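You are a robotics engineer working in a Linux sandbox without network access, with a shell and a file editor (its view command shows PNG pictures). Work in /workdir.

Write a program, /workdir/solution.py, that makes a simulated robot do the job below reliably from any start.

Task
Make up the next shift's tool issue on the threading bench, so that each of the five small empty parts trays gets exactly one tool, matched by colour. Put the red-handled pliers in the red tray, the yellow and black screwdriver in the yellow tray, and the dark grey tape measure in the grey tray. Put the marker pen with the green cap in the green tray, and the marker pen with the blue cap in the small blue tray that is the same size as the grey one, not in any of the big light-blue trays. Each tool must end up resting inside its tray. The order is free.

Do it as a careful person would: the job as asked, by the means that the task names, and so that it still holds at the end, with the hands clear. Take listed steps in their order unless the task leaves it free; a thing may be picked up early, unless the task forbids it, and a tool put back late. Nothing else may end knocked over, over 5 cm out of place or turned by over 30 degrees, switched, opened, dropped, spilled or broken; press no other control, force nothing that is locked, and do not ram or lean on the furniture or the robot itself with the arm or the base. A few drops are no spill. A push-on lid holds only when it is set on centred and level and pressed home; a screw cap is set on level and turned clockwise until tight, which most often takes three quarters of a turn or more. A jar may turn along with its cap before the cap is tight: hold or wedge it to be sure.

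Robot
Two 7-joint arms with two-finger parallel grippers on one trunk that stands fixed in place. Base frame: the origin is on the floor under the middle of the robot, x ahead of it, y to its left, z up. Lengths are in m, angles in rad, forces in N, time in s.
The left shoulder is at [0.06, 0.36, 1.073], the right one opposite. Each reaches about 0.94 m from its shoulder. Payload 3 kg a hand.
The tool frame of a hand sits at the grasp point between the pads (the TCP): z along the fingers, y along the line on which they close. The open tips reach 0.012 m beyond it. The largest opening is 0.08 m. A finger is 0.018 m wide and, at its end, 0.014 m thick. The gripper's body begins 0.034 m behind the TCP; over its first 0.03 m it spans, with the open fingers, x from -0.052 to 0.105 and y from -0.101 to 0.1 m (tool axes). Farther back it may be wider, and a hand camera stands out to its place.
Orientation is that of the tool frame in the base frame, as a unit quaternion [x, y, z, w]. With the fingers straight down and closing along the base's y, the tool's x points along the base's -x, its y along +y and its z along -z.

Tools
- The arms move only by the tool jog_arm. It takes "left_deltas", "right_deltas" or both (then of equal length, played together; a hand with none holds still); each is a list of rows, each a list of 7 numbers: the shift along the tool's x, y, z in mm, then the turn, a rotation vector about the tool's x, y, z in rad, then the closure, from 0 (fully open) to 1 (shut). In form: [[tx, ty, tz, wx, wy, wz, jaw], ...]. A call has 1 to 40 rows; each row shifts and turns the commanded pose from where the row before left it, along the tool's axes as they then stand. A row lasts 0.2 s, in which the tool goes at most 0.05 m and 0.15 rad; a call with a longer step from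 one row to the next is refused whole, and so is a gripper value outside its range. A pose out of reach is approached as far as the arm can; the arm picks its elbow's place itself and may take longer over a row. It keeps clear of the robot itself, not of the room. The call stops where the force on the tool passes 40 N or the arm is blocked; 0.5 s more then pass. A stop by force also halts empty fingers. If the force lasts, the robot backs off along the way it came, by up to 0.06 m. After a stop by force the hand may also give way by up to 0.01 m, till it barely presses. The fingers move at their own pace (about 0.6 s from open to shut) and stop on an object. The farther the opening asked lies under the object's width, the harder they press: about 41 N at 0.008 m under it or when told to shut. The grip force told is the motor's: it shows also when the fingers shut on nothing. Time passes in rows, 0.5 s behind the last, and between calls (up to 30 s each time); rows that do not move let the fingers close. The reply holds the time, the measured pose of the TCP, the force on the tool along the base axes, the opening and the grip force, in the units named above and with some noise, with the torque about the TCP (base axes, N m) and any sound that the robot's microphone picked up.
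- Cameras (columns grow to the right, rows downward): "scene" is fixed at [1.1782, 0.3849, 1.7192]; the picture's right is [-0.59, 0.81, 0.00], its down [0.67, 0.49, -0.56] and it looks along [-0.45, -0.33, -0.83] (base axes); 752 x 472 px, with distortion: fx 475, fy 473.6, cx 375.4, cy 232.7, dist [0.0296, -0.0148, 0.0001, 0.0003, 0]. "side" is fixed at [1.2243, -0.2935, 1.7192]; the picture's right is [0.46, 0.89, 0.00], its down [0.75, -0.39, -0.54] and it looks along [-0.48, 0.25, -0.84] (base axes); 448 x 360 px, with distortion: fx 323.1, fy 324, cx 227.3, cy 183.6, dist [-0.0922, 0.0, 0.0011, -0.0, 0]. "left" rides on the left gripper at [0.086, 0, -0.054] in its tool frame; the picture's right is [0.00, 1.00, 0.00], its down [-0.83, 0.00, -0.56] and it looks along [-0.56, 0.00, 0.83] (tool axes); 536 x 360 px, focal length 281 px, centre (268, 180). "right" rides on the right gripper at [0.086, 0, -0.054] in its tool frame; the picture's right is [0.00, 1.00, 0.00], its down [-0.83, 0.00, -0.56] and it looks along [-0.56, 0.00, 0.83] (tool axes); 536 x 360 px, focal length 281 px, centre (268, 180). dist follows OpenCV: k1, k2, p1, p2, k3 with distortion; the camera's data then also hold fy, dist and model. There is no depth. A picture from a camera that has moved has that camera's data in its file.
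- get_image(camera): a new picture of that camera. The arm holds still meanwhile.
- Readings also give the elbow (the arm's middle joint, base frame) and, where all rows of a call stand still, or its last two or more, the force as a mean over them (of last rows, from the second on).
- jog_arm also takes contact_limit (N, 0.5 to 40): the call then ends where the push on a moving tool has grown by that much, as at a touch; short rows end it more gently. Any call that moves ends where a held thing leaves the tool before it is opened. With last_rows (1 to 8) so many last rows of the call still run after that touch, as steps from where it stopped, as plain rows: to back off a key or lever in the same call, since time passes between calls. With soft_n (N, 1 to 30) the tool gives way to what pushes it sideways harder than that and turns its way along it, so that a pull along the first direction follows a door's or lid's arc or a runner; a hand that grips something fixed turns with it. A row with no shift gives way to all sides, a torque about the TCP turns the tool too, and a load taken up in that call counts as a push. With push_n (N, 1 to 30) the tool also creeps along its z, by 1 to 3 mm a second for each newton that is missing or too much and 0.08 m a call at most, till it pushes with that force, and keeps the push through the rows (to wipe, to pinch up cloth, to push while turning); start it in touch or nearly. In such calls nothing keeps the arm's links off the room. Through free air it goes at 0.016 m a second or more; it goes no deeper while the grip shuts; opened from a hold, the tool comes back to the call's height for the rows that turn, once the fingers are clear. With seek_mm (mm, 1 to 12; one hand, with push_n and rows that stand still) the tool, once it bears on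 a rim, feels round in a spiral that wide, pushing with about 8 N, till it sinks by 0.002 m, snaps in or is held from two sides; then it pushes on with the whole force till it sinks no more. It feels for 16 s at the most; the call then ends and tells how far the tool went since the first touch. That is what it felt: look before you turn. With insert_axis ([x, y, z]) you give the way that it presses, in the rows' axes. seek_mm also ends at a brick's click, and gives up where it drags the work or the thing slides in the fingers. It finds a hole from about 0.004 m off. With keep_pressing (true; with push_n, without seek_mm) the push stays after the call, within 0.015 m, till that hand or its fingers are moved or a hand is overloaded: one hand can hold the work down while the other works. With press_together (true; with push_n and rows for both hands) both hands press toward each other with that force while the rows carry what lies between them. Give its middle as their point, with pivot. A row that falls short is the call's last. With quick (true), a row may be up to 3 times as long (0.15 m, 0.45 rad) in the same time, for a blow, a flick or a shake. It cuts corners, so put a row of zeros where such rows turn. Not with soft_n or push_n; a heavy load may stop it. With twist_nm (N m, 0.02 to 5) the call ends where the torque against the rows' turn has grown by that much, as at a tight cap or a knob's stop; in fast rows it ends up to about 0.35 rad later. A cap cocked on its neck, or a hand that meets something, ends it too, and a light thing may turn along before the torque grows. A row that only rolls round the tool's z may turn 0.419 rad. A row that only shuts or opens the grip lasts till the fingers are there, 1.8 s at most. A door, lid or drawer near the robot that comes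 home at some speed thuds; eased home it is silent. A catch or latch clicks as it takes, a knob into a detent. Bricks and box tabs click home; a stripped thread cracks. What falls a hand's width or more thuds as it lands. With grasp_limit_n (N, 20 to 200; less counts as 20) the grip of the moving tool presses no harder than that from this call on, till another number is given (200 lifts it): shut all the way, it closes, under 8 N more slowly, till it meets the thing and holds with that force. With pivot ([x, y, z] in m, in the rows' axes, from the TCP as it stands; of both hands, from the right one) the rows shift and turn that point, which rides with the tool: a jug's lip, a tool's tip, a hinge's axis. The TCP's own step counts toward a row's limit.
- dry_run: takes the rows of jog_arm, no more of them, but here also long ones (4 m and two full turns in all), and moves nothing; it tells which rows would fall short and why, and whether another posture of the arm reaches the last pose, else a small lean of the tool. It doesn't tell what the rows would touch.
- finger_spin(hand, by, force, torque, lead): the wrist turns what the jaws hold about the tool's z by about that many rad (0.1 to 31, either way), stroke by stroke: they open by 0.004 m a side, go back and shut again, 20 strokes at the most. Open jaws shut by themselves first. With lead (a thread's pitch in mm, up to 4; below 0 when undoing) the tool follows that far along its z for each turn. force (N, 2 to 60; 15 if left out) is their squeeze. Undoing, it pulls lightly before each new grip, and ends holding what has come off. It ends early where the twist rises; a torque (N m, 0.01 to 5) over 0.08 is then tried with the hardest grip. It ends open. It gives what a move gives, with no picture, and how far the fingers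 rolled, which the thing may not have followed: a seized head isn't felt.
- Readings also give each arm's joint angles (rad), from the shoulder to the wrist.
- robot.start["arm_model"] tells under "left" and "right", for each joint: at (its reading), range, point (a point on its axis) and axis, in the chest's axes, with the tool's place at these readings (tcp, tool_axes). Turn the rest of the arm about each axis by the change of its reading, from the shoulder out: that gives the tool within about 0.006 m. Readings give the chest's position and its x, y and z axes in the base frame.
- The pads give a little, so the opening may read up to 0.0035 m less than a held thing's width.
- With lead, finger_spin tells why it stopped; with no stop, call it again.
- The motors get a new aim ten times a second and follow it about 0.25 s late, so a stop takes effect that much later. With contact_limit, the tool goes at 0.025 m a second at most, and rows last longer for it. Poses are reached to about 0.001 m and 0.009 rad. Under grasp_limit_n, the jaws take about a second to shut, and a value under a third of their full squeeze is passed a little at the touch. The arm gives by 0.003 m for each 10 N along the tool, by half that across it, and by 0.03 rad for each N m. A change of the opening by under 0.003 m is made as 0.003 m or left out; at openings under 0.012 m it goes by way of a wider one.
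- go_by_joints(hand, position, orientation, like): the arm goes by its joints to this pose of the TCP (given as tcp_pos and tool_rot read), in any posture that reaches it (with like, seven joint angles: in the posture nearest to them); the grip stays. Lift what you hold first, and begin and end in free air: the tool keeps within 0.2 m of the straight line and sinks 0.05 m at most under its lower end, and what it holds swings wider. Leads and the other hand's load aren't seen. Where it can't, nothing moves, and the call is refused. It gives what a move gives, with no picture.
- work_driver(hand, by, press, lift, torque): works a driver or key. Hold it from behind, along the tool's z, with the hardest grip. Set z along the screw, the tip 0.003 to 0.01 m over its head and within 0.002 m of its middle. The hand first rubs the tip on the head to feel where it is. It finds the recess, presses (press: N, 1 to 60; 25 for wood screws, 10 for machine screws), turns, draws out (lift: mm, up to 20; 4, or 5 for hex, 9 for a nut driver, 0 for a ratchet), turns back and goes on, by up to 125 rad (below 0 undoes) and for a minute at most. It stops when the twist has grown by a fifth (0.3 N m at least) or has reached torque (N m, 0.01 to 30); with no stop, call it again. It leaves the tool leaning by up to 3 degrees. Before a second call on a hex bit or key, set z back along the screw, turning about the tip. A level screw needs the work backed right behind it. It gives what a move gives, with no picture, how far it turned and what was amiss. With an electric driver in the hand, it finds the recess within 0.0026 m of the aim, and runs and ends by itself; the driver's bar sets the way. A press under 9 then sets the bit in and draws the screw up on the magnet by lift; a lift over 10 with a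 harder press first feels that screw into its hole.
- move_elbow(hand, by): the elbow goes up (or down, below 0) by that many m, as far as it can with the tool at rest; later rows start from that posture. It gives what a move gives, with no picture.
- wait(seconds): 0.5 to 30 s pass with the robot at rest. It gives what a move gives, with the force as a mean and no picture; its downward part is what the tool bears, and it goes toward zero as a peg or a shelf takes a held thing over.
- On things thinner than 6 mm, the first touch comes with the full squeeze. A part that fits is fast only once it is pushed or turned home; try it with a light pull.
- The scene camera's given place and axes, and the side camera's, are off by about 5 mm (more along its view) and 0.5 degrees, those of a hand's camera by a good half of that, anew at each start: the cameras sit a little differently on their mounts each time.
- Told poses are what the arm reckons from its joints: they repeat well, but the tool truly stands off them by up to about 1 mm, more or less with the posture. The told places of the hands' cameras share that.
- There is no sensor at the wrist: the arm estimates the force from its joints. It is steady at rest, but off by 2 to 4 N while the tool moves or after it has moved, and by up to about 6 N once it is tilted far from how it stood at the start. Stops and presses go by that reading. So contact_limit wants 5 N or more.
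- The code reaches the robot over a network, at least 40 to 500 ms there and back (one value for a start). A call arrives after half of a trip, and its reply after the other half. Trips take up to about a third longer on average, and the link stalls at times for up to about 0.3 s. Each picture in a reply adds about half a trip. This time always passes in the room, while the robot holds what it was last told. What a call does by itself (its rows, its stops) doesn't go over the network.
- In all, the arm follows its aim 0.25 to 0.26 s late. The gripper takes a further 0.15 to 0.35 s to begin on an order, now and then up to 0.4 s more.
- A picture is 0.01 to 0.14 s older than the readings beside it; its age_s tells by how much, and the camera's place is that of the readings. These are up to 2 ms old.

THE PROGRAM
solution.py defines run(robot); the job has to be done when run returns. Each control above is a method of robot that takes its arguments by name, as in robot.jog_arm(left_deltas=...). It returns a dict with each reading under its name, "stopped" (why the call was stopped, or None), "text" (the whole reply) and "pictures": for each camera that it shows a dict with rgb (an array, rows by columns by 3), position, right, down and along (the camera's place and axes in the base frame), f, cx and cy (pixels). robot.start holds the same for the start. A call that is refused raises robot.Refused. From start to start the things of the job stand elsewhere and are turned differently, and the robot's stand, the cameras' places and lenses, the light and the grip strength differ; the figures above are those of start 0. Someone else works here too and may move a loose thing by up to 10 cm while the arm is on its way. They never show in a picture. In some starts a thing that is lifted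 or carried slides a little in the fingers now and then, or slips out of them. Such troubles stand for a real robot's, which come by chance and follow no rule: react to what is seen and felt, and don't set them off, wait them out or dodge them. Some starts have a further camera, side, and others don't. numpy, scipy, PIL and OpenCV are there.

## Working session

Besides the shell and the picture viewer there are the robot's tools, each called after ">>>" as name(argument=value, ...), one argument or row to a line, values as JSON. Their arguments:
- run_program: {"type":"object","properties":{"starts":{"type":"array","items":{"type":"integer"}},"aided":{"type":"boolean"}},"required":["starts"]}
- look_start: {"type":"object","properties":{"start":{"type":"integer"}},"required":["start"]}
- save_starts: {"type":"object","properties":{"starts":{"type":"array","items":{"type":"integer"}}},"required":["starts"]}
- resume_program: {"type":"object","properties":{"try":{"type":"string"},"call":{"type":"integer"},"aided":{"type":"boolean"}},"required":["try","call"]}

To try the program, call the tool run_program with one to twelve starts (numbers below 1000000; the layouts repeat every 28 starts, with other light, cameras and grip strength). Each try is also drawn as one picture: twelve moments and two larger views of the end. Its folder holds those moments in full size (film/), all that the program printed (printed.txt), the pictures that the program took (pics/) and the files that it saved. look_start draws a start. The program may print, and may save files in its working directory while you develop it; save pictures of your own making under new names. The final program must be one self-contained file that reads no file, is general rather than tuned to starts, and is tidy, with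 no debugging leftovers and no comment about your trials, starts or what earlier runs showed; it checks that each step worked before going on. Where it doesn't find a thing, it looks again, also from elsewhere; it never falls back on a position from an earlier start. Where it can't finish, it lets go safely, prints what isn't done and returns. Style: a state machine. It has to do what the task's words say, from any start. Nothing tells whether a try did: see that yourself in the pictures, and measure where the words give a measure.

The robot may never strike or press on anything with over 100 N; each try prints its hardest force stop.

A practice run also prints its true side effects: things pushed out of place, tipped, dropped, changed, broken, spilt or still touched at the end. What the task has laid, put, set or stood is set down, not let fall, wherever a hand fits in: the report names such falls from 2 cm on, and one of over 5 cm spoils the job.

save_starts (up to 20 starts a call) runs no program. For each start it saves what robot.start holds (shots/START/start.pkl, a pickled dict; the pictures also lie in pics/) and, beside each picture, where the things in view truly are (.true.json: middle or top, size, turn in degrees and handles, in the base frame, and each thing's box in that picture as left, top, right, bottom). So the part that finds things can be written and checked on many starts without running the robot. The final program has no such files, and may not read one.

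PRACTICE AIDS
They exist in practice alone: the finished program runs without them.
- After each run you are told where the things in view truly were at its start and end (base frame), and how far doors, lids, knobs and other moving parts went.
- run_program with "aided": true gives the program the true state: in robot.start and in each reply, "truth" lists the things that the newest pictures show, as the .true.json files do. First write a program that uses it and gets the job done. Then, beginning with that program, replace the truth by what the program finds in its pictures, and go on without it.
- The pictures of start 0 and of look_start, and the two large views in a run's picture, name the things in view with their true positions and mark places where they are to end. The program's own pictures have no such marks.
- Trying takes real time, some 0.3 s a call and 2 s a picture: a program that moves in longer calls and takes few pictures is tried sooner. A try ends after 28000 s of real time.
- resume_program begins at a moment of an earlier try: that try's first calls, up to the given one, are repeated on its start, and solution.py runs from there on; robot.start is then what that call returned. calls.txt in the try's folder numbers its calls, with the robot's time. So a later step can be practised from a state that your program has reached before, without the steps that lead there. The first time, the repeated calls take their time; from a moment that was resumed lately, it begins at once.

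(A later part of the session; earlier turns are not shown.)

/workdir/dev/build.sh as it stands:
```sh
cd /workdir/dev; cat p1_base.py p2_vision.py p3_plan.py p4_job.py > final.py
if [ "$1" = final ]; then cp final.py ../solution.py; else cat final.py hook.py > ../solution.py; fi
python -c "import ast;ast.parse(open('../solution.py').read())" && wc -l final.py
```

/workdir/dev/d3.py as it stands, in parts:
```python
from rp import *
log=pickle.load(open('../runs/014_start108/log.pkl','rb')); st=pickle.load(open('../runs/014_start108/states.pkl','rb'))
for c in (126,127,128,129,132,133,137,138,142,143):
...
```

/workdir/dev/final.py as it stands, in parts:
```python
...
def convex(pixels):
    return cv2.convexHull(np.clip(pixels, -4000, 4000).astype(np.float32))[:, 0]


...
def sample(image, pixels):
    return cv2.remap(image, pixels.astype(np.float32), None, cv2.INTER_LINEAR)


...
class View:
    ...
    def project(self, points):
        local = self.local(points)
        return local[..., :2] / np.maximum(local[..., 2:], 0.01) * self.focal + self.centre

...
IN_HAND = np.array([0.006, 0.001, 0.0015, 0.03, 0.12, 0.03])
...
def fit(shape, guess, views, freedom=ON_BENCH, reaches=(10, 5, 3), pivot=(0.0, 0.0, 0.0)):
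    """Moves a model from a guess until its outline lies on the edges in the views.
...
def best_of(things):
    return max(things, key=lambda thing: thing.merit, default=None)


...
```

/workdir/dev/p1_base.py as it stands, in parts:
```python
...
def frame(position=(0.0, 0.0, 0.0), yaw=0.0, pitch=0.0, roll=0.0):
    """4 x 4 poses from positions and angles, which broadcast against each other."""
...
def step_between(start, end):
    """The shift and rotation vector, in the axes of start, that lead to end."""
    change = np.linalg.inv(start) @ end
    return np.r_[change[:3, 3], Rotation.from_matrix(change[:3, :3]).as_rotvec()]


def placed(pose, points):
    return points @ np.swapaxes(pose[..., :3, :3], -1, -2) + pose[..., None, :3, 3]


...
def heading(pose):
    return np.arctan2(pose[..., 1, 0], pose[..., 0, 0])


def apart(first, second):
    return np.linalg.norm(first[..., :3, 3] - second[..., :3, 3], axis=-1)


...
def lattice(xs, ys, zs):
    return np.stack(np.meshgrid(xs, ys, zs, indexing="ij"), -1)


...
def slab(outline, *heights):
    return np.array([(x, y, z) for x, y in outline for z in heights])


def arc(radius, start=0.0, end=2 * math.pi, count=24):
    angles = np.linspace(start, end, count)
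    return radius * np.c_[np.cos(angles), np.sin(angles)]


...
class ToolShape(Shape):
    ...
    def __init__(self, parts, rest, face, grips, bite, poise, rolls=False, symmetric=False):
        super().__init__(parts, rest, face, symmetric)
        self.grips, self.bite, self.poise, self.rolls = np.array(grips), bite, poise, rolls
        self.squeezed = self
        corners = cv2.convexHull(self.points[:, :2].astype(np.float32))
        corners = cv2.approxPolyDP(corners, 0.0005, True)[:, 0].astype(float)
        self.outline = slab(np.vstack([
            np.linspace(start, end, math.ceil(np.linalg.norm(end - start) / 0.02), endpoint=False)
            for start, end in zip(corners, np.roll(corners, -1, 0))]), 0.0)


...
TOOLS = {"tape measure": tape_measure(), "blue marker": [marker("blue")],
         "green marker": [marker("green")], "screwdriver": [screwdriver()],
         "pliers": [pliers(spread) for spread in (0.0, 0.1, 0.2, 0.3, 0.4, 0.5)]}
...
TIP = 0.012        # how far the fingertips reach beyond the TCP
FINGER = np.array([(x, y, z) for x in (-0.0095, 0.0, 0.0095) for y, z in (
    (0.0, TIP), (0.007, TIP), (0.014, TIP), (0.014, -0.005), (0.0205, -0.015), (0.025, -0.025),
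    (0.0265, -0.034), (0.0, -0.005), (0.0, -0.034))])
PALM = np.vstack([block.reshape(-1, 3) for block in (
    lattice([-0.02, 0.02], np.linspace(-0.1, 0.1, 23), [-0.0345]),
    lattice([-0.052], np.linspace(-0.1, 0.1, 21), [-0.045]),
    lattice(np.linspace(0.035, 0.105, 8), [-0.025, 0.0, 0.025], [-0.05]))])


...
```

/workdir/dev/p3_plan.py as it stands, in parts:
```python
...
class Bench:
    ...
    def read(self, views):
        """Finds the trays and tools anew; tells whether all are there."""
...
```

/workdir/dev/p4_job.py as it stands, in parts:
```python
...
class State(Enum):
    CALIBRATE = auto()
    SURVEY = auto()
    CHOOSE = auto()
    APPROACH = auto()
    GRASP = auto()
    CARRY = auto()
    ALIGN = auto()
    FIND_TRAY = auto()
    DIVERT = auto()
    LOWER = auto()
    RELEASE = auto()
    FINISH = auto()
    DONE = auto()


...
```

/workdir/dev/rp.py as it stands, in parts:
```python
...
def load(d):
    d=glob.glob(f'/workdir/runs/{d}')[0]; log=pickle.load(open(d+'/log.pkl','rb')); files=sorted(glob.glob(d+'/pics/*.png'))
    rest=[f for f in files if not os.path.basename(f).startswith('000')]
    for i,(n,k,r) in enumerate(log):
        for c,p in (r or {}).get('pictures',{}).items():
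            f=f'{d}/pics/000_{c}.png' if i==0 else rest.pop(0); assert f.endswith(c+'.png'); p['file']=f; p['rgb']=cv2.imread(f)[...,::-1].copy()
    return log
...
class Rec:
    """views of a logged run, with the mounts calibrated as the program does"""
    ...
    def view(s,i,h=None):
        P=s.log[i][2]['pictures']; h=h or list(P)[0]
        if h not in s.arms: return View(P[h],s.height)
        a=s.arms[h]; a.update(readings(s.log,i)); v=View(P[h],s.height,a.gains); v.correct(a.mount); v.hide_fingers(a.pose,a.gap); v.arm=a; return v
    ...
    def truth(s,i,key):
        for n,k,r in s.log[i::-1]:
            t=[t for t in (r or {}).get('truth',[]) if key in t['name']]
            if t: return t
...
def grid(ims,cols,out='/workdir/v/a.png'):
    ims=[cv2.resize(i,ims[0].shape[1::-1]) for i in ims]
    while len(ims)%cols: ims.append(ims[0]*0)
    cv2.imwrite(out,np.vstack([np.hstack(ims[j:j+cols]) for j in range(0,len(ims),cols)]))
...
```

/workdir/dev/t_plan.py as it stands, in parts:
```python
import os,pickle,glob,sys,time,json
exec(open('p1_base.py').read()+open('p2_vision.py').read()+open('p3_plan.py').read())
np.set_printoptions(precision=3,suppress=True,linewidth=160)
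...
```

```bash
cd /workdir/dev && python - <<'E'
def sub(f,a,b,n=1):
    s=open(f).read(); assert s.count(a)>=1,(f,a); assert n!=1 or s.count(a)==1,(f,a,s.count(a)); open(f,'w').write(s.replace(a,b))
sub('p1_base.py','''FINGER = np.array([(x, y, z) for x in (-0.0095, 0.0, 0.0095) for y, z in (
    (0.0, TIP), (0.007, TIP), (0.014, TIP), (0.014, -0.005), (0.0205, -0.015), (0.025, -0.025),
    (0.0265, -0.034), (0.0, -0.005), (0.0, -0.034))])
PALM = np.vstack([block.reshape(-1, 3) for block in (
    lattice([-0.02, 0.02], np.linspace(-0.1, 0.1, 23), [-0.0345]),
    lattice([-0.052], np.linspace(-0.1, 0.1, 21), [-0.045]),
    lattice(np.linspace(0.035, 0.105, 8), [-0.025, 0.0, 0.025], [-0.05]))])
''','''FINGER = np.array([(x, y, z) for x in (-0.0095, 0.0, 0.0095) for y, z in dotted([
    (0.0, -0.005), (0.0, TIP), (0.014, TIP), (0.014, -0.005), (0.0205, -0.015), (0.025, -0.025),
    (0.0265, -0.034)], 0.006)] + [(x, 0.0, -0.034) for x in (-0.0095, 0.0095)])
PALM = np.vstack([
    slab(dotted([(-0.02, 0.1), (0.02, 0.1), (0.02, -0.1), (-0.02, -0.1), (-0.02, 0.1)], 0.006),
         -0.0345),
    slab(dotted([(-0.052, -0.1), (-0.052, 0.1)], 0.007), -0.045),
    slab(dotted([(0.035, 0.025), (0.105, 0.025), (0.105, -0.025), (0.035, -0.025)], 0.007), -0.05)])
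''')
sub('p1_base.py','''def arc(radius''','''def dotted(corners, spacing):
    """Points along the line through these corners, at most this far apart."""
    corners = np.asarray(corners, float)
    legs = [np.linspace(start, end, math.ceil(np.linalg.norm(end - start) / spacing), False)
            for start, end in zip(corners, corners[1:])]
    return np.vstack([*legs, corners[-1]])


def arc(radius''')
sub('p1_base.py','''        corners = cv2.approxPolyDP(corners, 0.0005, True)[:, 0].astype(float)
        self.outline = slab(np.vstack([
            np.linspace(start, end, math.ceil(np.linalg.norm(end - start) / 0.02), endpoint=False)
            for start, end in zip(corners, np.roll(corners, -1, 0))]), 0.0)
''','''        corners = cv2.approxPolyDP(corners, 0.0005, True)[:, 0]
        self.outline = slab(dotted([*corners, corners[0]], 0.02)[1:], 0.0)
''')
E
sh build.sh; python -c "
exec(open('p1_base.py').read()); print(FINGER.shape,PALM.shape)"; (python t_plan.py $(seq 0 13) > /tmp/a.txt & python t_plan.py $(seq 14 27) > /tmp/b.txt; wait); cat /tmp/a.txt /tmp/b.txt
```

```text
1289 final.py
(50, 3) (142, 3)
0 ta l 0 ln12/12 cl25/22 f0 x-2 |bl l 5 ln5/1 cl9/10 f5 x-25 |gr l 3 ln14/9 cl20/12 f6 x-43 |sc r 1 ln12/10 cl25/13 f4 x-41 |pl r 6 ln13/16 cl21/7 f7 x7 0.7s
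1 ta l 0 ln10/11 cl25/19 f0 x-2 |bl l 6 ln10/5 cl8/12 f5 x-54 |gr l 6 ln26/19 cl25/11 f8 x57 |sc r 2 ln11/11 cl11/13 f4 x-40 |pl r 6 ln7/12 cl25/7 f7 x8 0.7s
2 ta l 0 ln9/9 cl25/24 f0 x2 |bl l 3 ln13/8 cl25/11 f5 x-43 |gr l 5 ln21/16 cl21/11 f8 x-44 |sc r 2 ln12/12 cl12/12 f3 x-51 |pl r 6 ln11/11 cl25/7 f7 x12 0.7s
3 ta l 0 ln11/11 cl24/22 f0 x2 |bl l 7 ln29/22 cl16/7 f9 x-31 |gr l 11 ln17/16 cl6/9 f9 x-55 |sc r 19 ln21/15 cl6/13 f1 x19 |pl r 6 ln14/15 cl25/6 f5 x13 0.8s
4 ta l 0 ln12/12 cl25/25 f0 x3 |bl l 3 ln2/1 cl13/10 f5 x-40 |gr l 9 ln25/20 cl8/11 f8 x57 |sc r 2 ln12/10 cl15/13 f4 x-40 |pl r 5 ln5/1 cl22/7 f5 x11 0.7s
5 ta l 7 ln8/9 cl5/25 f1 x-2 |bl l 6 ln7/3 cl7/13 f5 x53 |gr l 4 ln21/16 cl25/10 f7 x-44 |sc r 3 ln11/10 cl12/14 f3 x-50 |pl r 6 ln5/9 cl23/7 f7 x9 0.7s
6 ta l 1 ln18/18 cl25/20 f0 x-4 |bl l 2 ln6/2 cl25/10 f6 x-11 |gr r 5 ln11/6 cl8/13 f6 x-42 |sc r 3 ln13/13 cl11/14 f2 x-51 |pl r 10 ln27/25 cl25/5 f10 x-3 0.7s
7 ta l 0 ln10/10 cl25/23 f0 x2 |bl l 6 ln13/14 cl25/8 f10 x38 |gr l 4 ln21/16 cl25/11 f7 x-44 |sc r 2 ln17/14 cl25/12 f4 x-41 |pl r 7 ln14/20 cl25/7 f9 x13 0.7s
8 ta l 0 ln12/12 cl25/23 f0 x-2 |bl l 7 ln7/6 cl7/8 f6 x6 |gr l 5 ln24/19 cl25/11 f8 x-57 |sc r 2 ln14/12 cl16/12 f2 x-51 |pl r 6 ln14/17 cl25/7 f7 x-1 0.7s
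9 ta l 1 ln11/11 cl15/21 f0 x-2 |bl l 2 ln4/0 cl14/12 f6 x-26 |gr l 10 ln16/18 cl7/9 f12 x-43 |sc r 2 ln12/11 cl25/12 f2 x-40 |pl r 12 ln15/23 cl25/6 f15 x-1 0.7s
10 ta l 1 ln21/21 cl25/18 f0 x-4 |bl l 3 ln17/11 cl14/10 f7 x8 |gr r 5 ln26/20 cl25/11 f9 x-45 |sc r 1 ln8/7 cl25/14 f4 x-40 |pl r 5 ln9/6 cl13/7 f6 x8 0.7s
11 ta l 1 ln16/16 cl25/24 f0 x-3 |bl l 4 ln21/16 cl25/9 f7 x39 |gr r 4 ln19/14 cl25/10 f7 x-44 |sc r 1 ln1/1 cl12/17 f2 x-38 |pl r 7 ln19/21 cl25/7 f8 x14 0.7s
12 ta l 0 ln10/10 cl25/20 f0 x-2 |bl l 7 ln18/14 cl8/9 f7 x-56 |gr r 5 ln26/20 cl25/11 f7 x-57 |sc r 2 ln13/12 cl16/11 f3 x-41 |pl r 8 ln21/24 cl15/6 f8 x14 0.7s
13 ta l 0 ln9/9 cl25/23 f0 x-2 |bl l 2 ln4/1 cl25/10 f6 x6 |gr l 4 ln20/15 cl19/10 f6 x-44 |sc r 3 ln21/20 cl16/11 f4 x-52 |pl r 6 ln11/7 cl10/8 f8 x-0 0.7s
14 ta l 0 ln10/10 cl25/21 f0 x2 |bl l 4 ln3/1 cl11/11 f4 x-41 |gr r 6 ln24/18 cl15/11 f7 x57 |sc r 2 ln11/9 cl25/13 f3 x-40 |pl r 6 ln2/2 cl10/7 f4 x10 0.7s
15 ta l 0 ln12/12 cl25/20 f0 x2 |bl l 4 ln13/12 cl18/11 f9 x8 |gr r 5 ln27/20 cl25/11 f8 x-45 |sc r 2 ln8/8 cl15/12 f4 x-40 |pl r 27 ln29/28 cl25/5 f26 x-50 0.7s
16 ta l 0 ln10/10 cl25/22 f1 x-2 |bl l 9 ln15/10 cl6/12 f5 x-55 |gr r 6 ln25/19 cl14/8 f7 x-57 |sc r 2 ln13/12 cl25/11 f4 x-41 |pl r 6 ln13/14 cl25/7 f5 x13 0.7s
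17 ta l 0 ln8/9 cl25/23 f0 x-2 |bl l 6 ln24/18 cl16/9 f8 x57 |gr l 9 ln14/12 cl6/9 f7 x-43 |sc r 5 ln27/26 cl25/10 f7 x-54 |pl r 7 ln20/17 cl23/7 f7 x-12 0.7s
18 ta l 0 ln10/10 cl18/24 f0 x-2 |bl l 2 ln5/0 cl25/10 f5 x6 |gr l 9 ln10/12 cl10/9 f11 x-42 |sc r 2 ln15/13 cl25/12 f4 x-41 |pl r 9 ln17/17 cl9/7 f9 x13 0.7s
19 ta l 7 ln14/14 cl5/20 f1 x-3 |bl l 6 ln6/5 cl8/10 f6 x-26 |gr r 6 ln15/12 cl17/9 f5 x55 |sc r 2 ln8/7 cl15/13 f3 x-40 |pl r 9 ln28/26 cl25/8 f10 x16 0.7s
20 ta l 0 ln9/9 cl25/25 f0 x2 |bl l 3 ln12/8 cl25/12 f7 x-43 |gr l 4 ln22/16 cl18/12 f7 x-45 |sc r 2 ln14/12 cl25/13 f3 x-51 |pl r 6 ln10/7 cl11/8 f6 x12 0.7s
21 ta l 0 ln5/5 cl25/25 f0 x1 |bl l 4 ln13/8 cl14/12 f6 x-43 |gr r 8 ln17/19 cl10/8 f11 x38 |sc r 2 ln12/11 cl13/15 f2 x-41 |pl r 5 ln7/4 cl25/7 f6 x11 0.7s
22 ta l 1 ln13/14 cl20/21 f0 x3 |bl l 5 ln17/13 cl23/8 f9 x-43 |gr r 10 ln9/16 cl8/8 f14 x-27 |sc r 1 ln3/1 cl12/16 f3 x-38 |pl r 5 ln8/3 cl25/8 f7 x8 0.7s
23 ta l 0 ln6/6 cl25/25 f0 x1 |bl l 3 ln2/3 cl23/9 f7 x5 |gr l 5 ln18/16 cl25/8 f8 x39 |sc r 3 ln15/13 cl10/11 f3 x-41 |pl r 6 ln12/9 cl10/8 f7 x12 0.7s
24 ta l 0 ln11/12 cl25/23 f0 x-2 |bl l 2 ln6/0 cl19/12 f6 x6 |gr l 6 ln26/20 cl23/9 f8 x57 |sc r 4 ln5/5 cl9/13 f3 x-38 |pl r 25 ln16/32 cl25/5 f29 x-5 0.7s
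25 ta l 0 ln12/12 cl19/20 f0 x-2 |bl l 2 ln8/3 cl25/12 f6 x-27 |gr r 8 ln19/17 cl8/9 f8 x56 |sc r 1 ln12/10 cl25/12 f3 x-41 |pl r 16 ln10/24 cl15/5 f19 x8 0.7s
26 ta l 0 ln8/9 cl25/22 f0 x2 |bl l 2 ln7/1 cl23/11 f7 x-11 |gr l 12 ln11/9 cl6/9 f7 x-54 |sc r 1 ln14/13 cl25/13 f3 x-41 |pl r 16 ln21/25 cl25/5 f18 x6 0.7s
27 ta l 0 ln12/12 cl25/20 f0 x3 |bl l 2 ln4/1 cl25/10 f6 x6 |gr l 12 ln17/17 cl7/8 f8 x-55 |sc r 3 ln5/7 cl12/12 f4 x-49 |pl r 7 ln15/18 cl13/6 f7 x13 0.7s
```

```bash
cd /workdir/dev && cat > d4.py <<'E'
from rp import *
ims=[]; S=TOOLS['pliers'][0]; cache={}
for d in ('014_start108','014_start101','014_start100','014_start103','014_start104','014_start106'):
    R=Rec(d); st=pickle.load(open(f'../runs/{d}/states.pkl','rb'))
    for s in [s for s in st if s[1] in('APPROACH','GRASP') and s[3]['name']=='pliers'][:2]:
        c=s[0]; v=R.view(c); t=R.truth(c,'pliers')[0]
        P=frame((*t['centre'][:2],.758),math.radians(t['yaw']))@frame((0,.0075,0))
        xs=np.arange(-.1,.1,.00025); ys=np.arange(.04,-.04,-.00025)
        G=placed(P,lattice(xs,ys,[.003])[:,:,0].transpose(1,0,2)); im=np.clip(sample(v.image,v.project(G)),0,255).astype(np.uint8)[...,::-1].copy()
        px=lambda p:np.c_[(p[:,0]+.1)/.00025,(.04-p[:,1])/.00025]
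        for m,pts in S.parts: cv2.polylines(im,[convex(px(pts)).astype(np.int32)],True,(255,0,255),1,cv2.LINE_AA)
        cv2.putText(im,f"{d[9:]} {s[1]} {np.round(step_between(P,s[3]['tool'])[[0,1,5]]*(1000,1000,57),1)}",(5,20),0,.6,(0,255,255),1)
        ims.append(im)
grid(ims[:10],2)
E
python d4.py
```

```text
(no output)
```

View /workdir/v/a.png

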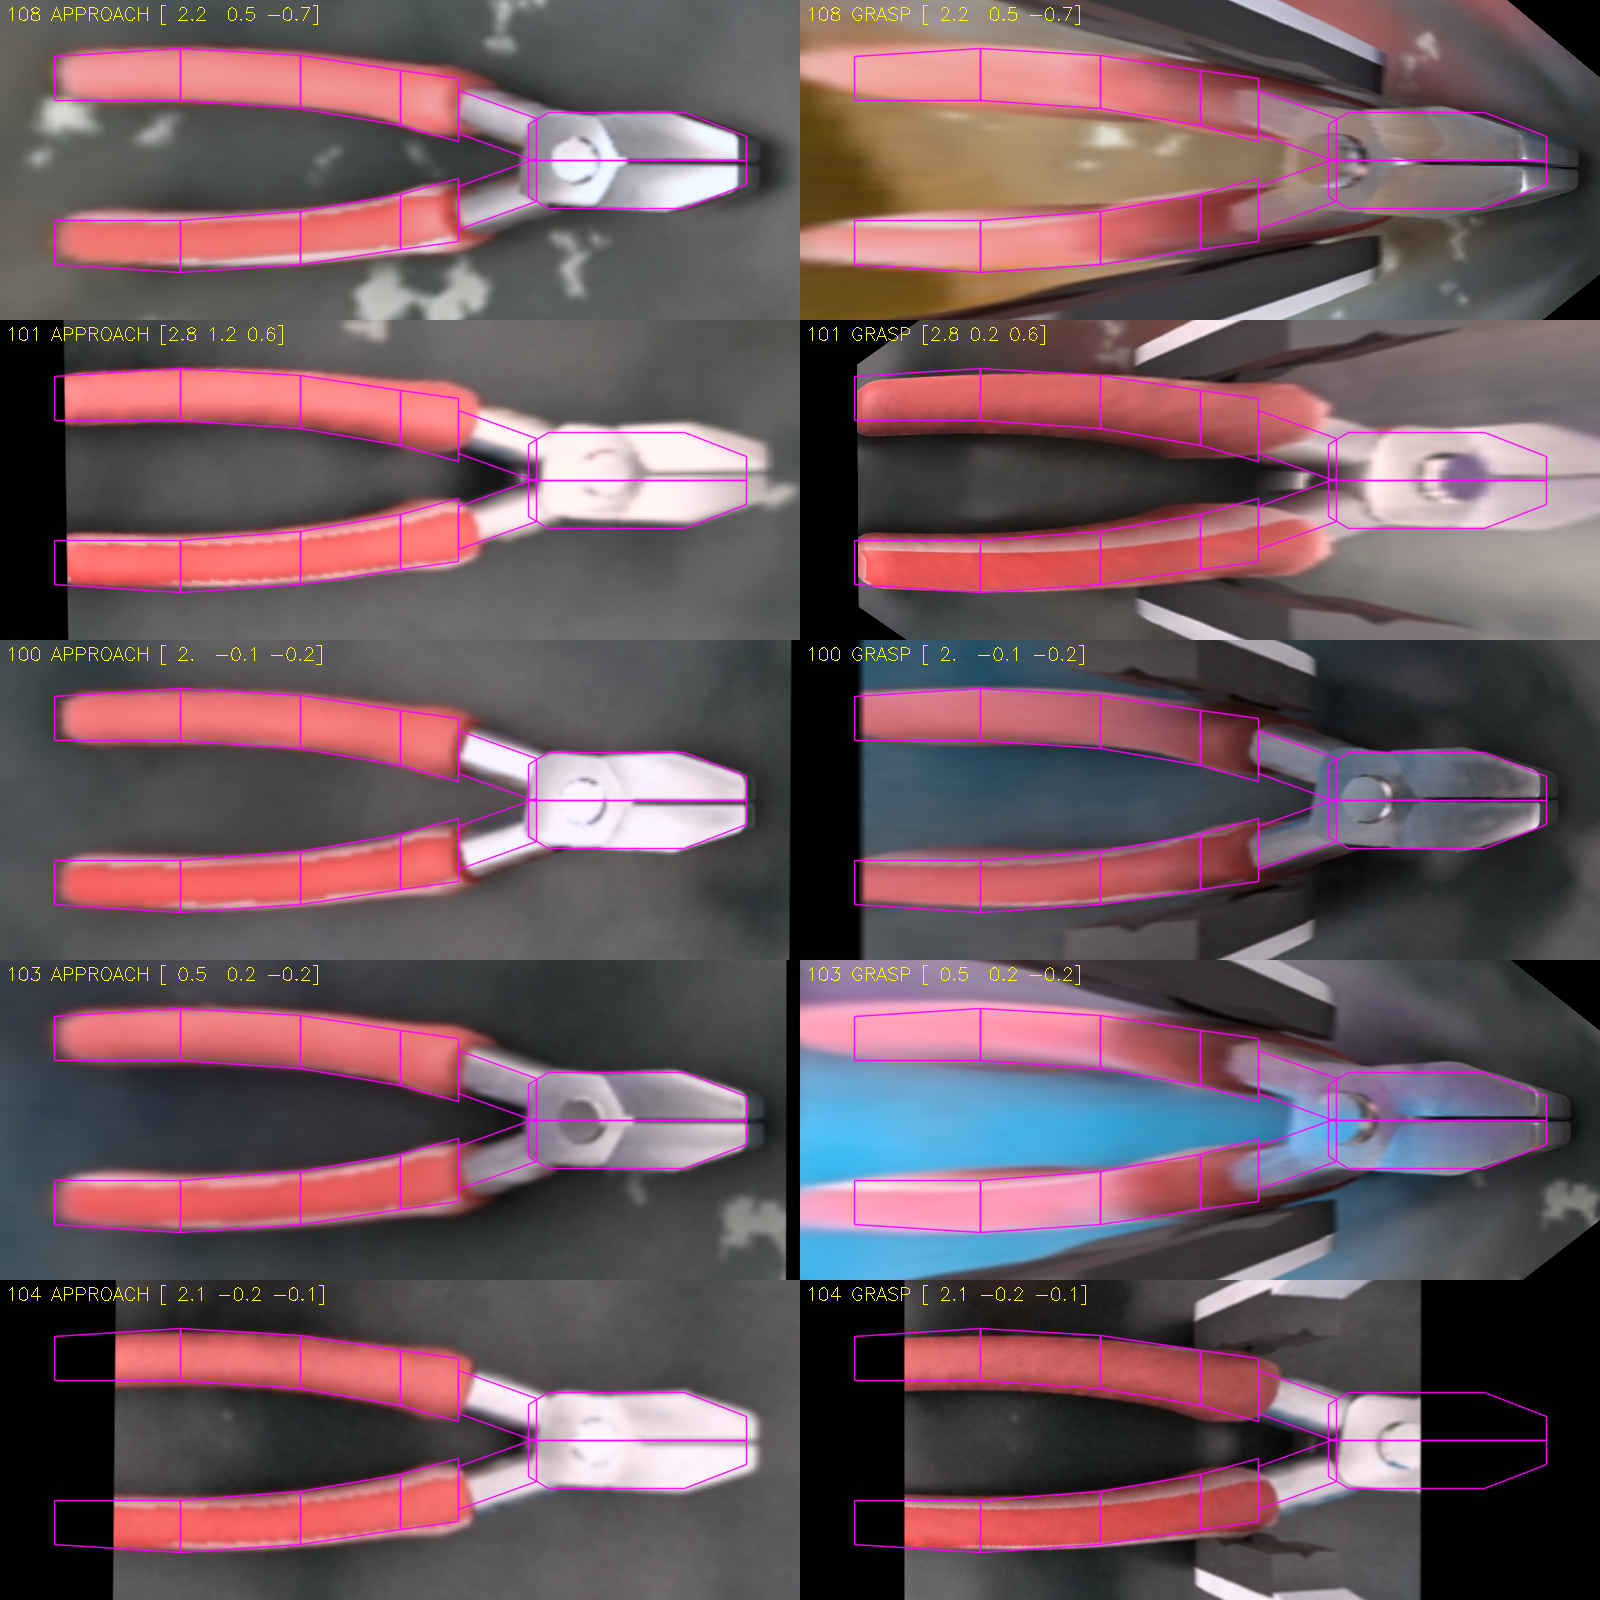

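```bash
cd /workdir/dev && cat > t_hold2.py <<'E'
from rp import *
np.set_printoptions(precision=1,suppress=True,linewidth=170)
KEY={'tape measure':'tape','pliers':'pliers','screwdriver':'screw','blue marker':'marker','green marker':'marker'}
def infit(shape,P,hold,v,guesses):
    pivot=hold[:3,3]; Q=P@np.linalg.inv(hold)
    return best_of([fit(shape,Q@frame(pivot+(s,0,0),pitch=d)@frame(-pivot),[v],IN_HAND,(16,8,4,3),pivot) for s,d in guesses])
G=((0,0),(.01,0),(-.01,0),(0,.15),(0,-.15))
rows=[]
for d in sorted(sum([glob.glob(f'../runs/{p}') for p in sys.argv[1:]],[])):
    R=Rec(d[8:]); st=pickle.load(open(d+'/states.pkl','rb'))
    for c,a,b,e,tr,to in st:
        if a=='GRASP' and b=='CARRY':
            sh=TOOLS[e['name']][0]; v=R.view(c); P=R.arms[e['arm']].pose; nom=e['hold']; ref=infit(sh,P,nom,v,G); refh=np.linalg.inv(ref.pose)@P
        if a!='ALIGN': continue
        v=R.view(c); P=R.arms[e['arm']].pose; now=infit(sh,P,refh,v,G); nowh=np.linalg.inv(now.pose)@P
        new=nom@np.linalg.inv(refh)@nowh
        t=min(R.truth(c,KEY[e['name']]),key=lambda t:np.linalg.norm(t['centre']-P[:3,3])); out=[]
        for H in(nom,nowh,new):
            Q=P@np.linalg.inv(H); C=placed(Q,np.array([[-.0017,-.0075,0]])*(e['name']=='pliers'))[0]; dd=(np.array(t['centre'])-C)@frame(yaw=heading(Q))[:3,:3]*1000
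            lo=placed(Q,sh.points)[:,2].min(); out.append(f"{dd[0]:5.1f}{dd[2]:5.1f} lo{1000*(t['foot_top_z'][0]-lo):5.1f}")
        rows.append(f"{e['name'][:2]} {d[17:]:4} x{nom[0,3]*1000:4.0f} cam{'+' if nom[0,0]>0 else '-'} m {ref.merit:.2f} {now.merit:.2f} | nom {out[0]} | abs {out[1]} | dif {out[2]}")
print('\n'.join(sorted(rows)))
E
python t_hold2.py '014*' | grep -v '^gr'
```

```text
bl 100  x -53 cam+ m 1.86 1.71 | nom   1.0 -0.4 lo -1.3 | abs  -2.1 -1.3 lo -2.8 | dif   1.4  2.7 lo  4.6
bl 101  x  55 cam- m 1.94 1.79 | nom   1.0 -0.2 lo -3.6 | abs   2.1 -2.9 lo -8.3 | dif   3.1  0.9 lo -0.7
bl 102  x   6 cam+ m 1.85 1.60 | nom   0.2 -0.5 lo -0.8 | abs  -0.8 -0.3 lo -1.1 | dif  -0.8 -1.2 lo -3.0
bl 103  x -27 cam+ m 1.95 1.67 | nom   0.9 -0.7 lo -5.5 | abs  -0.8 -1.7 lo -5.9 | dif   1.3  0.1 lo -2.9
bl 104  x -56 cam- m 1.73 1.66 | nom   1.6  0.3 lo -3.4 | abs   6.7  0.1 lo -3.7 | dif   1.3  0.3 lo -3.7
bl 105  x   7 cam+ m 0.45 1.05 | nom -40.0  0.3 lo  3.7 | abs -40.7  1.8 lo  2.0 | dif -46.2  2.1 lo  3.5
bl 105  x -43 cam- m 1.86 1.68 | nom  -0.0 -0.4 lo -1.4 | abs   5.5 -2.9 lo -3.1 | dif  -0.5 -0.3 lo -1.6
bl 106  x -27 cam- m 1.93 1.66 | nom   0.6 -0.2 lo -3.0 | abs   3.1 -1.4 lo -3.1 | dif  -1.0  0.5 lo -2.4
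bl 107  x -26 cam- m 1.91 1.66 | nom   0.9  0.3 lo  0.1 | abs   3.5 -1.7 lo -0.7 | dif  -0.4  0.6 lo  0.2
bl 108  x -11 cam- m 1.94 1.66 | nom   0.4 -0.2 lo -1.1 | abs   2.0 -0.6 lo -0.0 | dif  -0.3  0.1 lo -1.0
bl 109  x -27 cam- m 1.93 1.67 | nom  -0.6  0.4 lo -3.8 | abs   3.6 -1.4 lo -4.5 | dif  -0.9  0.9 lo -3.4
bl 115  x -56 cam- m 1.74 1.75 | nom   2.1  1.2 lo -3.7 | abs   9.2 -0.6 lo -5.6 | dif   9.6 -1.8 lo -5.3
pl 100  x  12 cam+ m 1.58 1.78 | nom   0.0  0.0 lo -1.5 | abs   3.1  0.1 lo -0.9 | dif   0.0 -0.1 lo -1.4
pl 101  x  -1 cam- m 1.52 1.38 | nom  -1.2 -0.1 lo -4.3 | abs   6.8 -0.8 lo -3.5 | dif  -0.9 -0.5 lo -3.7
pl 101  x  -1 cam- m 1.52 1.38 | nom  -1.3 -0.6 lo -4.6 | abs   8.6 -2.1 lo -2.9 | dif   0.9 -1.6 lo -3.0
pl 102  x   5 cam+ m 1.57 1.62 | nom  -0.7 -1.3 lo -0.8 | abs   2.7 -1.0 lo -4.7 | dif  -0.6 -0.9 lo -3.3
pl 103  x  14 cam+ m 1.39 1.66 | nom   1.6  0.3 lo -1.2 | abs   1.9 -0.7 lo -2.3 | dif   1.7  0.6 lo -0.9
pl 104  x  11 cam- m 1.64 1.48 | nom   0.4 -0.4 lo -5.4 | abs   7.0 -2.7 lo -2.5 | dif   1.0 -1.2 lo -5.7
pl 105  x  10 cam- m 1.67 1.36 | nom   1.2 -0.6 lo -4.2 | abs  -0.3 -1.2 lo -5.2 | dif   3.8 -0.9 lo -3.9
pl 106  x   9 cam- m 1.73 1.44 | nom  -0.2 -0.1 lo -0.9 | abs   2.9 -1.1 lo  0.0 | dif   4.7 -1.4 lo -1.2
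pl 107  x  12 cam+ m 1.61 1.81 | nom   1.1  0.3 lo -0.9 | abs   4.0  0.3 lo -0.8 | dif   1.9 -0.2 lo -1.5
pl 108  x   1 cam+ m 1.56 1.77 | nom  -2.6 -1.9 lo -1.1 | abs   1.5  0.6 lo  3.7 | dif  -0.8 -0.1 lo  2.8
pl 108  x   1 cam+ m 1.56 1.78 | nom  -1.9 -1.1 lo -0.7 | abs   1.8  0.1 lo  2.0 | dif  -0.6 -0.5 lo  1.2
pl 108  x   1 cam+ m 1.56 1.78 | nom  -2.6 -0.9 lo  0.4 | abs   1.7  0.9 lo  3.0 | dif  -0.6  0.3 lo  2.2
pl 108  x   1 cam+ m 1.56 1.78 | nom  -2.6 -1.3 lo -0.4 | abs   1.6  0.5 lo  1.7 | dif  -0.8 -0.1 lo  1.0
pl 108  x   1 cam+ m 1.56 1.78 | nom  -2.6 -1.4 lo -1.0 | abs   1.5  0.6 lo  2.8 | dif  -0.9 -0.0 lo  1.9
pl 108  x   1 cam+ m 1.56 1.80 | nom  -2.1 -1.9 lo -1.8 | abs   2.0  0.1 lo  1.4 | dif  -0.4 -0.5 lo  0.5
pl 109  x   8 cam- m 1.62 1.41 | nom   0.1  0.2 lo -5.4 | abs   5.7 -0.3 lo -4.7 | dif   0.2 -0.1 lo -5.0
pl 115  x  13 cam+ m 1.46 1.70 | nom  -0.0  0.1 lo -0.7 | abs   3.9  1.2 lo  0.6 | dif   0.2  0.9 lo  0.1
pl 5    x   8 cam- m 1.48 1.39 | nom   0.9 -0.3 lo-19.3 | abs  10.7 -2.4 lo-18.0 | dif   6.3 -2.7 lo-19.0
pl 5    x   8 cam- m 1.48 1.41 | nom  -0.4 -0.1 lo -3.4 | abs  -2.9  0.7 lo -1.7 | dif  -7.4  0.6 lo -2.4
pl 5    x   8 cam- m 1.48 1.46 | nom   0.1 -0.9 lo -4.2 | abs  10.0 -2.0 lo -1.5 | dif   5.6 -2.3 lo -2.5
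sc 100  x -51 cam+ m 1.65 1.69 | nom   1.8 -0.5 lo -6.8 | abs   4.3  3.7 lo -2.9 | dif   2.3  0.6 lo -6.0
sc 101  x -53 cam- m 1.92 1.63 | nom  -0.3 -0.4 lo -4.7 | abs  -1.7 -2.7 lo -6.3 | dif   1.0 -5.4 lo -4.2
sc 102  x -51 cam+ m 1.58 1.69 | nom   0.9 -2.3 lo-12.0 | abs   3.3  1.5 lo -7.0 | dif   1.4 -2.4 lo-11.9
sc 103  x -39 cam+ m 1.69 1.72 | nom   0.8 -1.3 lo -0.8 | abs   3.5  3.7 lo  3.4 | dif   1.7 -0.1 lo -0.1
sc 104  x -41 cam+ m 1.64 1.62 | nom   1.5 -1.0 lo -7.6 | abs   3.8  7.2 lo  8.7 | dif   2.8  2.2 lo -4.1
sc 105  x -50 cam- m 1.60 1.52 | nom   1.0 -1.0 lo -4.0 | abs   2.0  2.6 lo -1.2 | dif   2.1 -0.5 lo -3.8
sc 106  x -38 cam- m 1.63 1.60 | nom   1.6 -0.7 lo -0.4 | abs  -0.0  3.6 lo  2.0 | dif   0.7  0.2 lo  0.8
sc 107  x -41 cam- m 1.78 1.49 | nom   0.3  0.6 lo -4.0 | abs  -0.5  3.1 lo -1.7 | dif  -1.5  0.9 lo -3.7
sc 108  x -37 cam+ m 1.71 1.65 | nom   1.7  0.4 lo -1.2 | abs   1.3  2.6 lo -2.7 | dif  -0.1 -1.8 lo -1.4
sc 109  x -40 cam- m 1.63 1.47 | nom   0.8  0.3 lo -2.2 | abs   0.2  3.6 lo -0.1 | dif   0.4  0.6 lo -1.7
sc 115  x  19 cam+ m 1.00 1.00 | nom   0.3  0.0 lo -4.1 | abs  12.7 -0.2 lo -6.9 | dif  -1.7  1.4 lo -0.2
sc 5    x -40 cam+ m 1.65 1.68 | nom   1.4  0.2 lo -2.8 | abs   4.2  7.0 lo  2.3 | dif   2.0  1.2 lo -3.0
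ta 100  x   2 cam+ m 1.56 1.68 | nom  -1.6 -0.3 lo -0.2 | abs   1.8  4.2 lo  4.4 | dif  -0.1  2.7 lo  3.8
ta 102  x   2 cam+ m 1.62 1.70 | nom  -0.0  0.4 lo -0.4 | abs  -0.1  6.0 lo  6.6 | dif   0.6  1.8 lo  1.5
ta 103  x   3 cam+ m 1.59 1.58 | nom  -1.3  2.1 lo  1.5 | abs  -1.7 -0.0 lo  2.3 | dif  -2.7  1.7 lo  1.7
ta 104  x   2 cam+ m 1.49 1.55 | nom   0.3 -0.1 lo -0.9 | abs   3.7 -1.2 lo -0.7 | dif   1.3  0.3 lo  0.7
ta 105  x   1 cam+ m 1.65 1.55 | nom  -1.0  1.2 lo  0.2 | abs   2.6  0.2 lo  1.4 | dif   0.5  0.6 lo  1.2
ta 106  x   3 cam+ m 1.50 1.54 | nom  -0.8  1.3 lo  0.7 | abs   0.5 -1.1 lo  0.3 | dif  -1.5  1.0 lo  2.5
ta 107  x   1 cam+ m 1.66 1.68 | nom  -2.7  0.3 lo -0.5 | abs   0.5  4.4 lo  5.2 | dif   0.1  1.9 lo  2.1
ta 108  x   2 cam+ m 1.62 1.51 | nom   2.1  1.0 lo  0.2 | abs   0.7  6.1 lo  6.5 | dif   0.1  3.0 lo  3.2
ta 109  x   2 cam+ m 1.79 1.70 | nom  -1.5  0.3 lo  0.5 | abs   1.4  3.5 lo  5.3 | dif   0.6  1.7 lo  2.5
ta 115  x   2 cam+ m 1.48 1.55 | nom   0.8  0.7 lo -0.2 | abs   1.6 -0.4 lo  0.5 | dif  -0.6  0.2 lo  1.7
ta 5    x   2 cam+ m 1.64 1.58 | nom  -0.6 -4.4 lo -6.3 | abs  -2.3 -2.0 lo -2.7 | dif  -1.4 -0.1 lo -0.4
```

```bash
cd /workdir/runs && for s in 105 107; do echo == $s; grep -v 'RELEASE>SURVEY' 014_start$s/trace.txt | awk '/CHOOSE>APP/{p=($0~/blue/)} /SURVEY>CH/{n=split($0,a,"|"); o=a[1]; sub(/re .*/,"",o); for(i=2;i<=n;i++) if(a[i]~/^ bl/) o=o a[i]; print o; next} p' | cut -c1-170; done
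```

```text
== 105
[18 17s] SURVEY>CHOOSE  bl 0.912,0.414,164 0.73/1.00  bl 0.695,0.505,87 0.78/1.00 
[38 60s] SURVEY>CHOOSE  bl 0.912,0.414,164 0.72/1.00  bl 0.695,0.505,87 0.76/1.00 
[38 60s] CHOOSE>APPROACH blue marker left cost 3.3 spot None at -0.043 lean 14/9 open 0.044
[40 75s] APPROACH>GRASP 0.696,0.504,87 0.90/1.00 d [-1.2 -1.5  0.2]
[45 85s] GRASP>CARRY gap 0.0157 F 23.8 off [-0.5 -0.5  1. ]
[46 91s] CARRY>ALIGN gap 0.0157
[47 91s] ALIGN>LOWER hold [-5.1  0.2  1.8  0.3  0.6 -0.8] tray 0.912,0.413,164 0.82/0.99 d [ 0.8 -1.7] fall 6
[50 101s] LOWER>RELEASE off [ 1.3 -0.1  0.7] 
[58 112s] SURVEY>CHOOSE  bl 0.912,0.414,164 0.68/1.00  bl 0.866,0.410,-159 0.70/0.96 
[78 158s] SURVEY>CHOOSE  bl 0.912,0.414,164 0.68/1.00  bl 0.866,0.410,-159 0.71/0.96 
[99 201s] SURVEY>CHOOSE  bl 0.912,0.414,164 0.70/1.00  bl 0.866,0.410,-159 0.69/0.96 
[120 249s] SURVEY>CHOOSE  bl 0.912,0.414,164 0.68/1.00  bl 0.866,0.410,-159 0.70/0.96 
[120 249s] CHOOSE>APPROACH blue marker left cost 12.2 spot None at 0.006 lean 7/14 open 0.032
[122 258s] APPROACH>SURVEY 0.866,0.410,-159 0.70/0.96 d [0. 0. 0.]
[129 266s] SURVEY>CHOOSE  bl 0.912,0.415,164 0.68/1.00  bl 0.866,0.410,-159 0.70/0.95 
[129 266s] CHOOSE>APPROACH blue marker left cost 10.9 spot None at 0.007 lean 8/14 open 0.035
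[131 279s] APPROACH>GRASP 0.866,0.408,-159 0.70/0.84 d [ 0.6  2.  -0.5]
[136 288s] GRASP>CARRY gap 0.0157 F 23.8 off [ 0.4  0.1 -0.4]
[137 291s] CARRY>ALIGN gap 0.0157
[138 291s] ALIGN>LOWER hold [-0. -0.  0. -0.  0. -0.] tray 0.912,0.412,164 0.89/1.00 d [-0.4 -0.2] fall 10
[141 299s] LOWER>RELEASE off [-0.3 -0.1  0.7] 
[150 312s] SURVEY>CHOOSE  bl 0.911,0.414,164 0.69/1.00  bl* 0.929,0.422,17 0.65/1.00 
[150 312s] CHOOSE>FINISH 
[150 312s] FINISH>DONE 
== 107
[18 25s] SURVEY>CHOOSE  bl 0.856,0.485,93 0.73/1.00  bl 0.669,0.586,-150 0.88/1.00 
[38 77s] SURVEY>CHOOSE  bl 0.856,0.485,93 0.73/1.00  bl 0.668,0.586,-150 0.87/1.00 
[38 77s] CHOOSE>APPROACH blue marker left cost 3.0 spot None at -0.026 lean 6/3 open 0.041
[40 87s] APPROACH>GRASP 0.668,0.586,-150 0.92/1.00 d [ 0.6 -0.6  0. ]
[45 99s] GRASP>CARRY gap 0.0156 F 42.7 off [-0.1 -0.2  0.7]
[47 110s] CARRY>ALIGN gap 0.0156
[48 110s] ALIGN>LOWER hold [-2.4  0.7  1.6  0.2  0.9  0.5] tray 0.855,0.485,93 0.92/1.00 d [-0.9  0.2] fall 6
[51 121s] LOWER>RELEASE off [ 0.2 -0.1 -0. ] 
[60 140s] SURVEY>CHOOSE  bl 0.856,0.485,93 0.70/1.00  bl 0.833,0.441,-118 0.72/0.95 
[81 196s] SURVEY>CHOOSE  bl 0.856,0.485,93 0.71/1.00  bl 0.833,0.441,-119 0.70/0.96 
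[102 253s] SURVEY>CHOOSE  bl 0.856,0.485,93 0.70/1.00  bl 0.833,0.442,-119 0.71/0.95 
[122 303s] SURVEY>CHOOSE  bl 0.856,0.485,93 0.70/1.00  bl 0.833,0.442,-119 0.70/0.94 
[122 303s] CHOOSE>APPROACH blue marker left cost 8.2 spot None at -0.010 lean 1/4 open 0.031
[124 313s] APPROACH>SURVEY 0.833,0.442,-119 0.70/0.94 d [ 0. -0. -0.]
[131 325s] SURVEY>CHOOSE  bl 0.856,0.485,93 0.70/1.00  bl* 0.852,0.477,61 0.67/0.98 
[131 325s] CHOOSE>FINISH 
[131 325s] FINISH>DONE 
```

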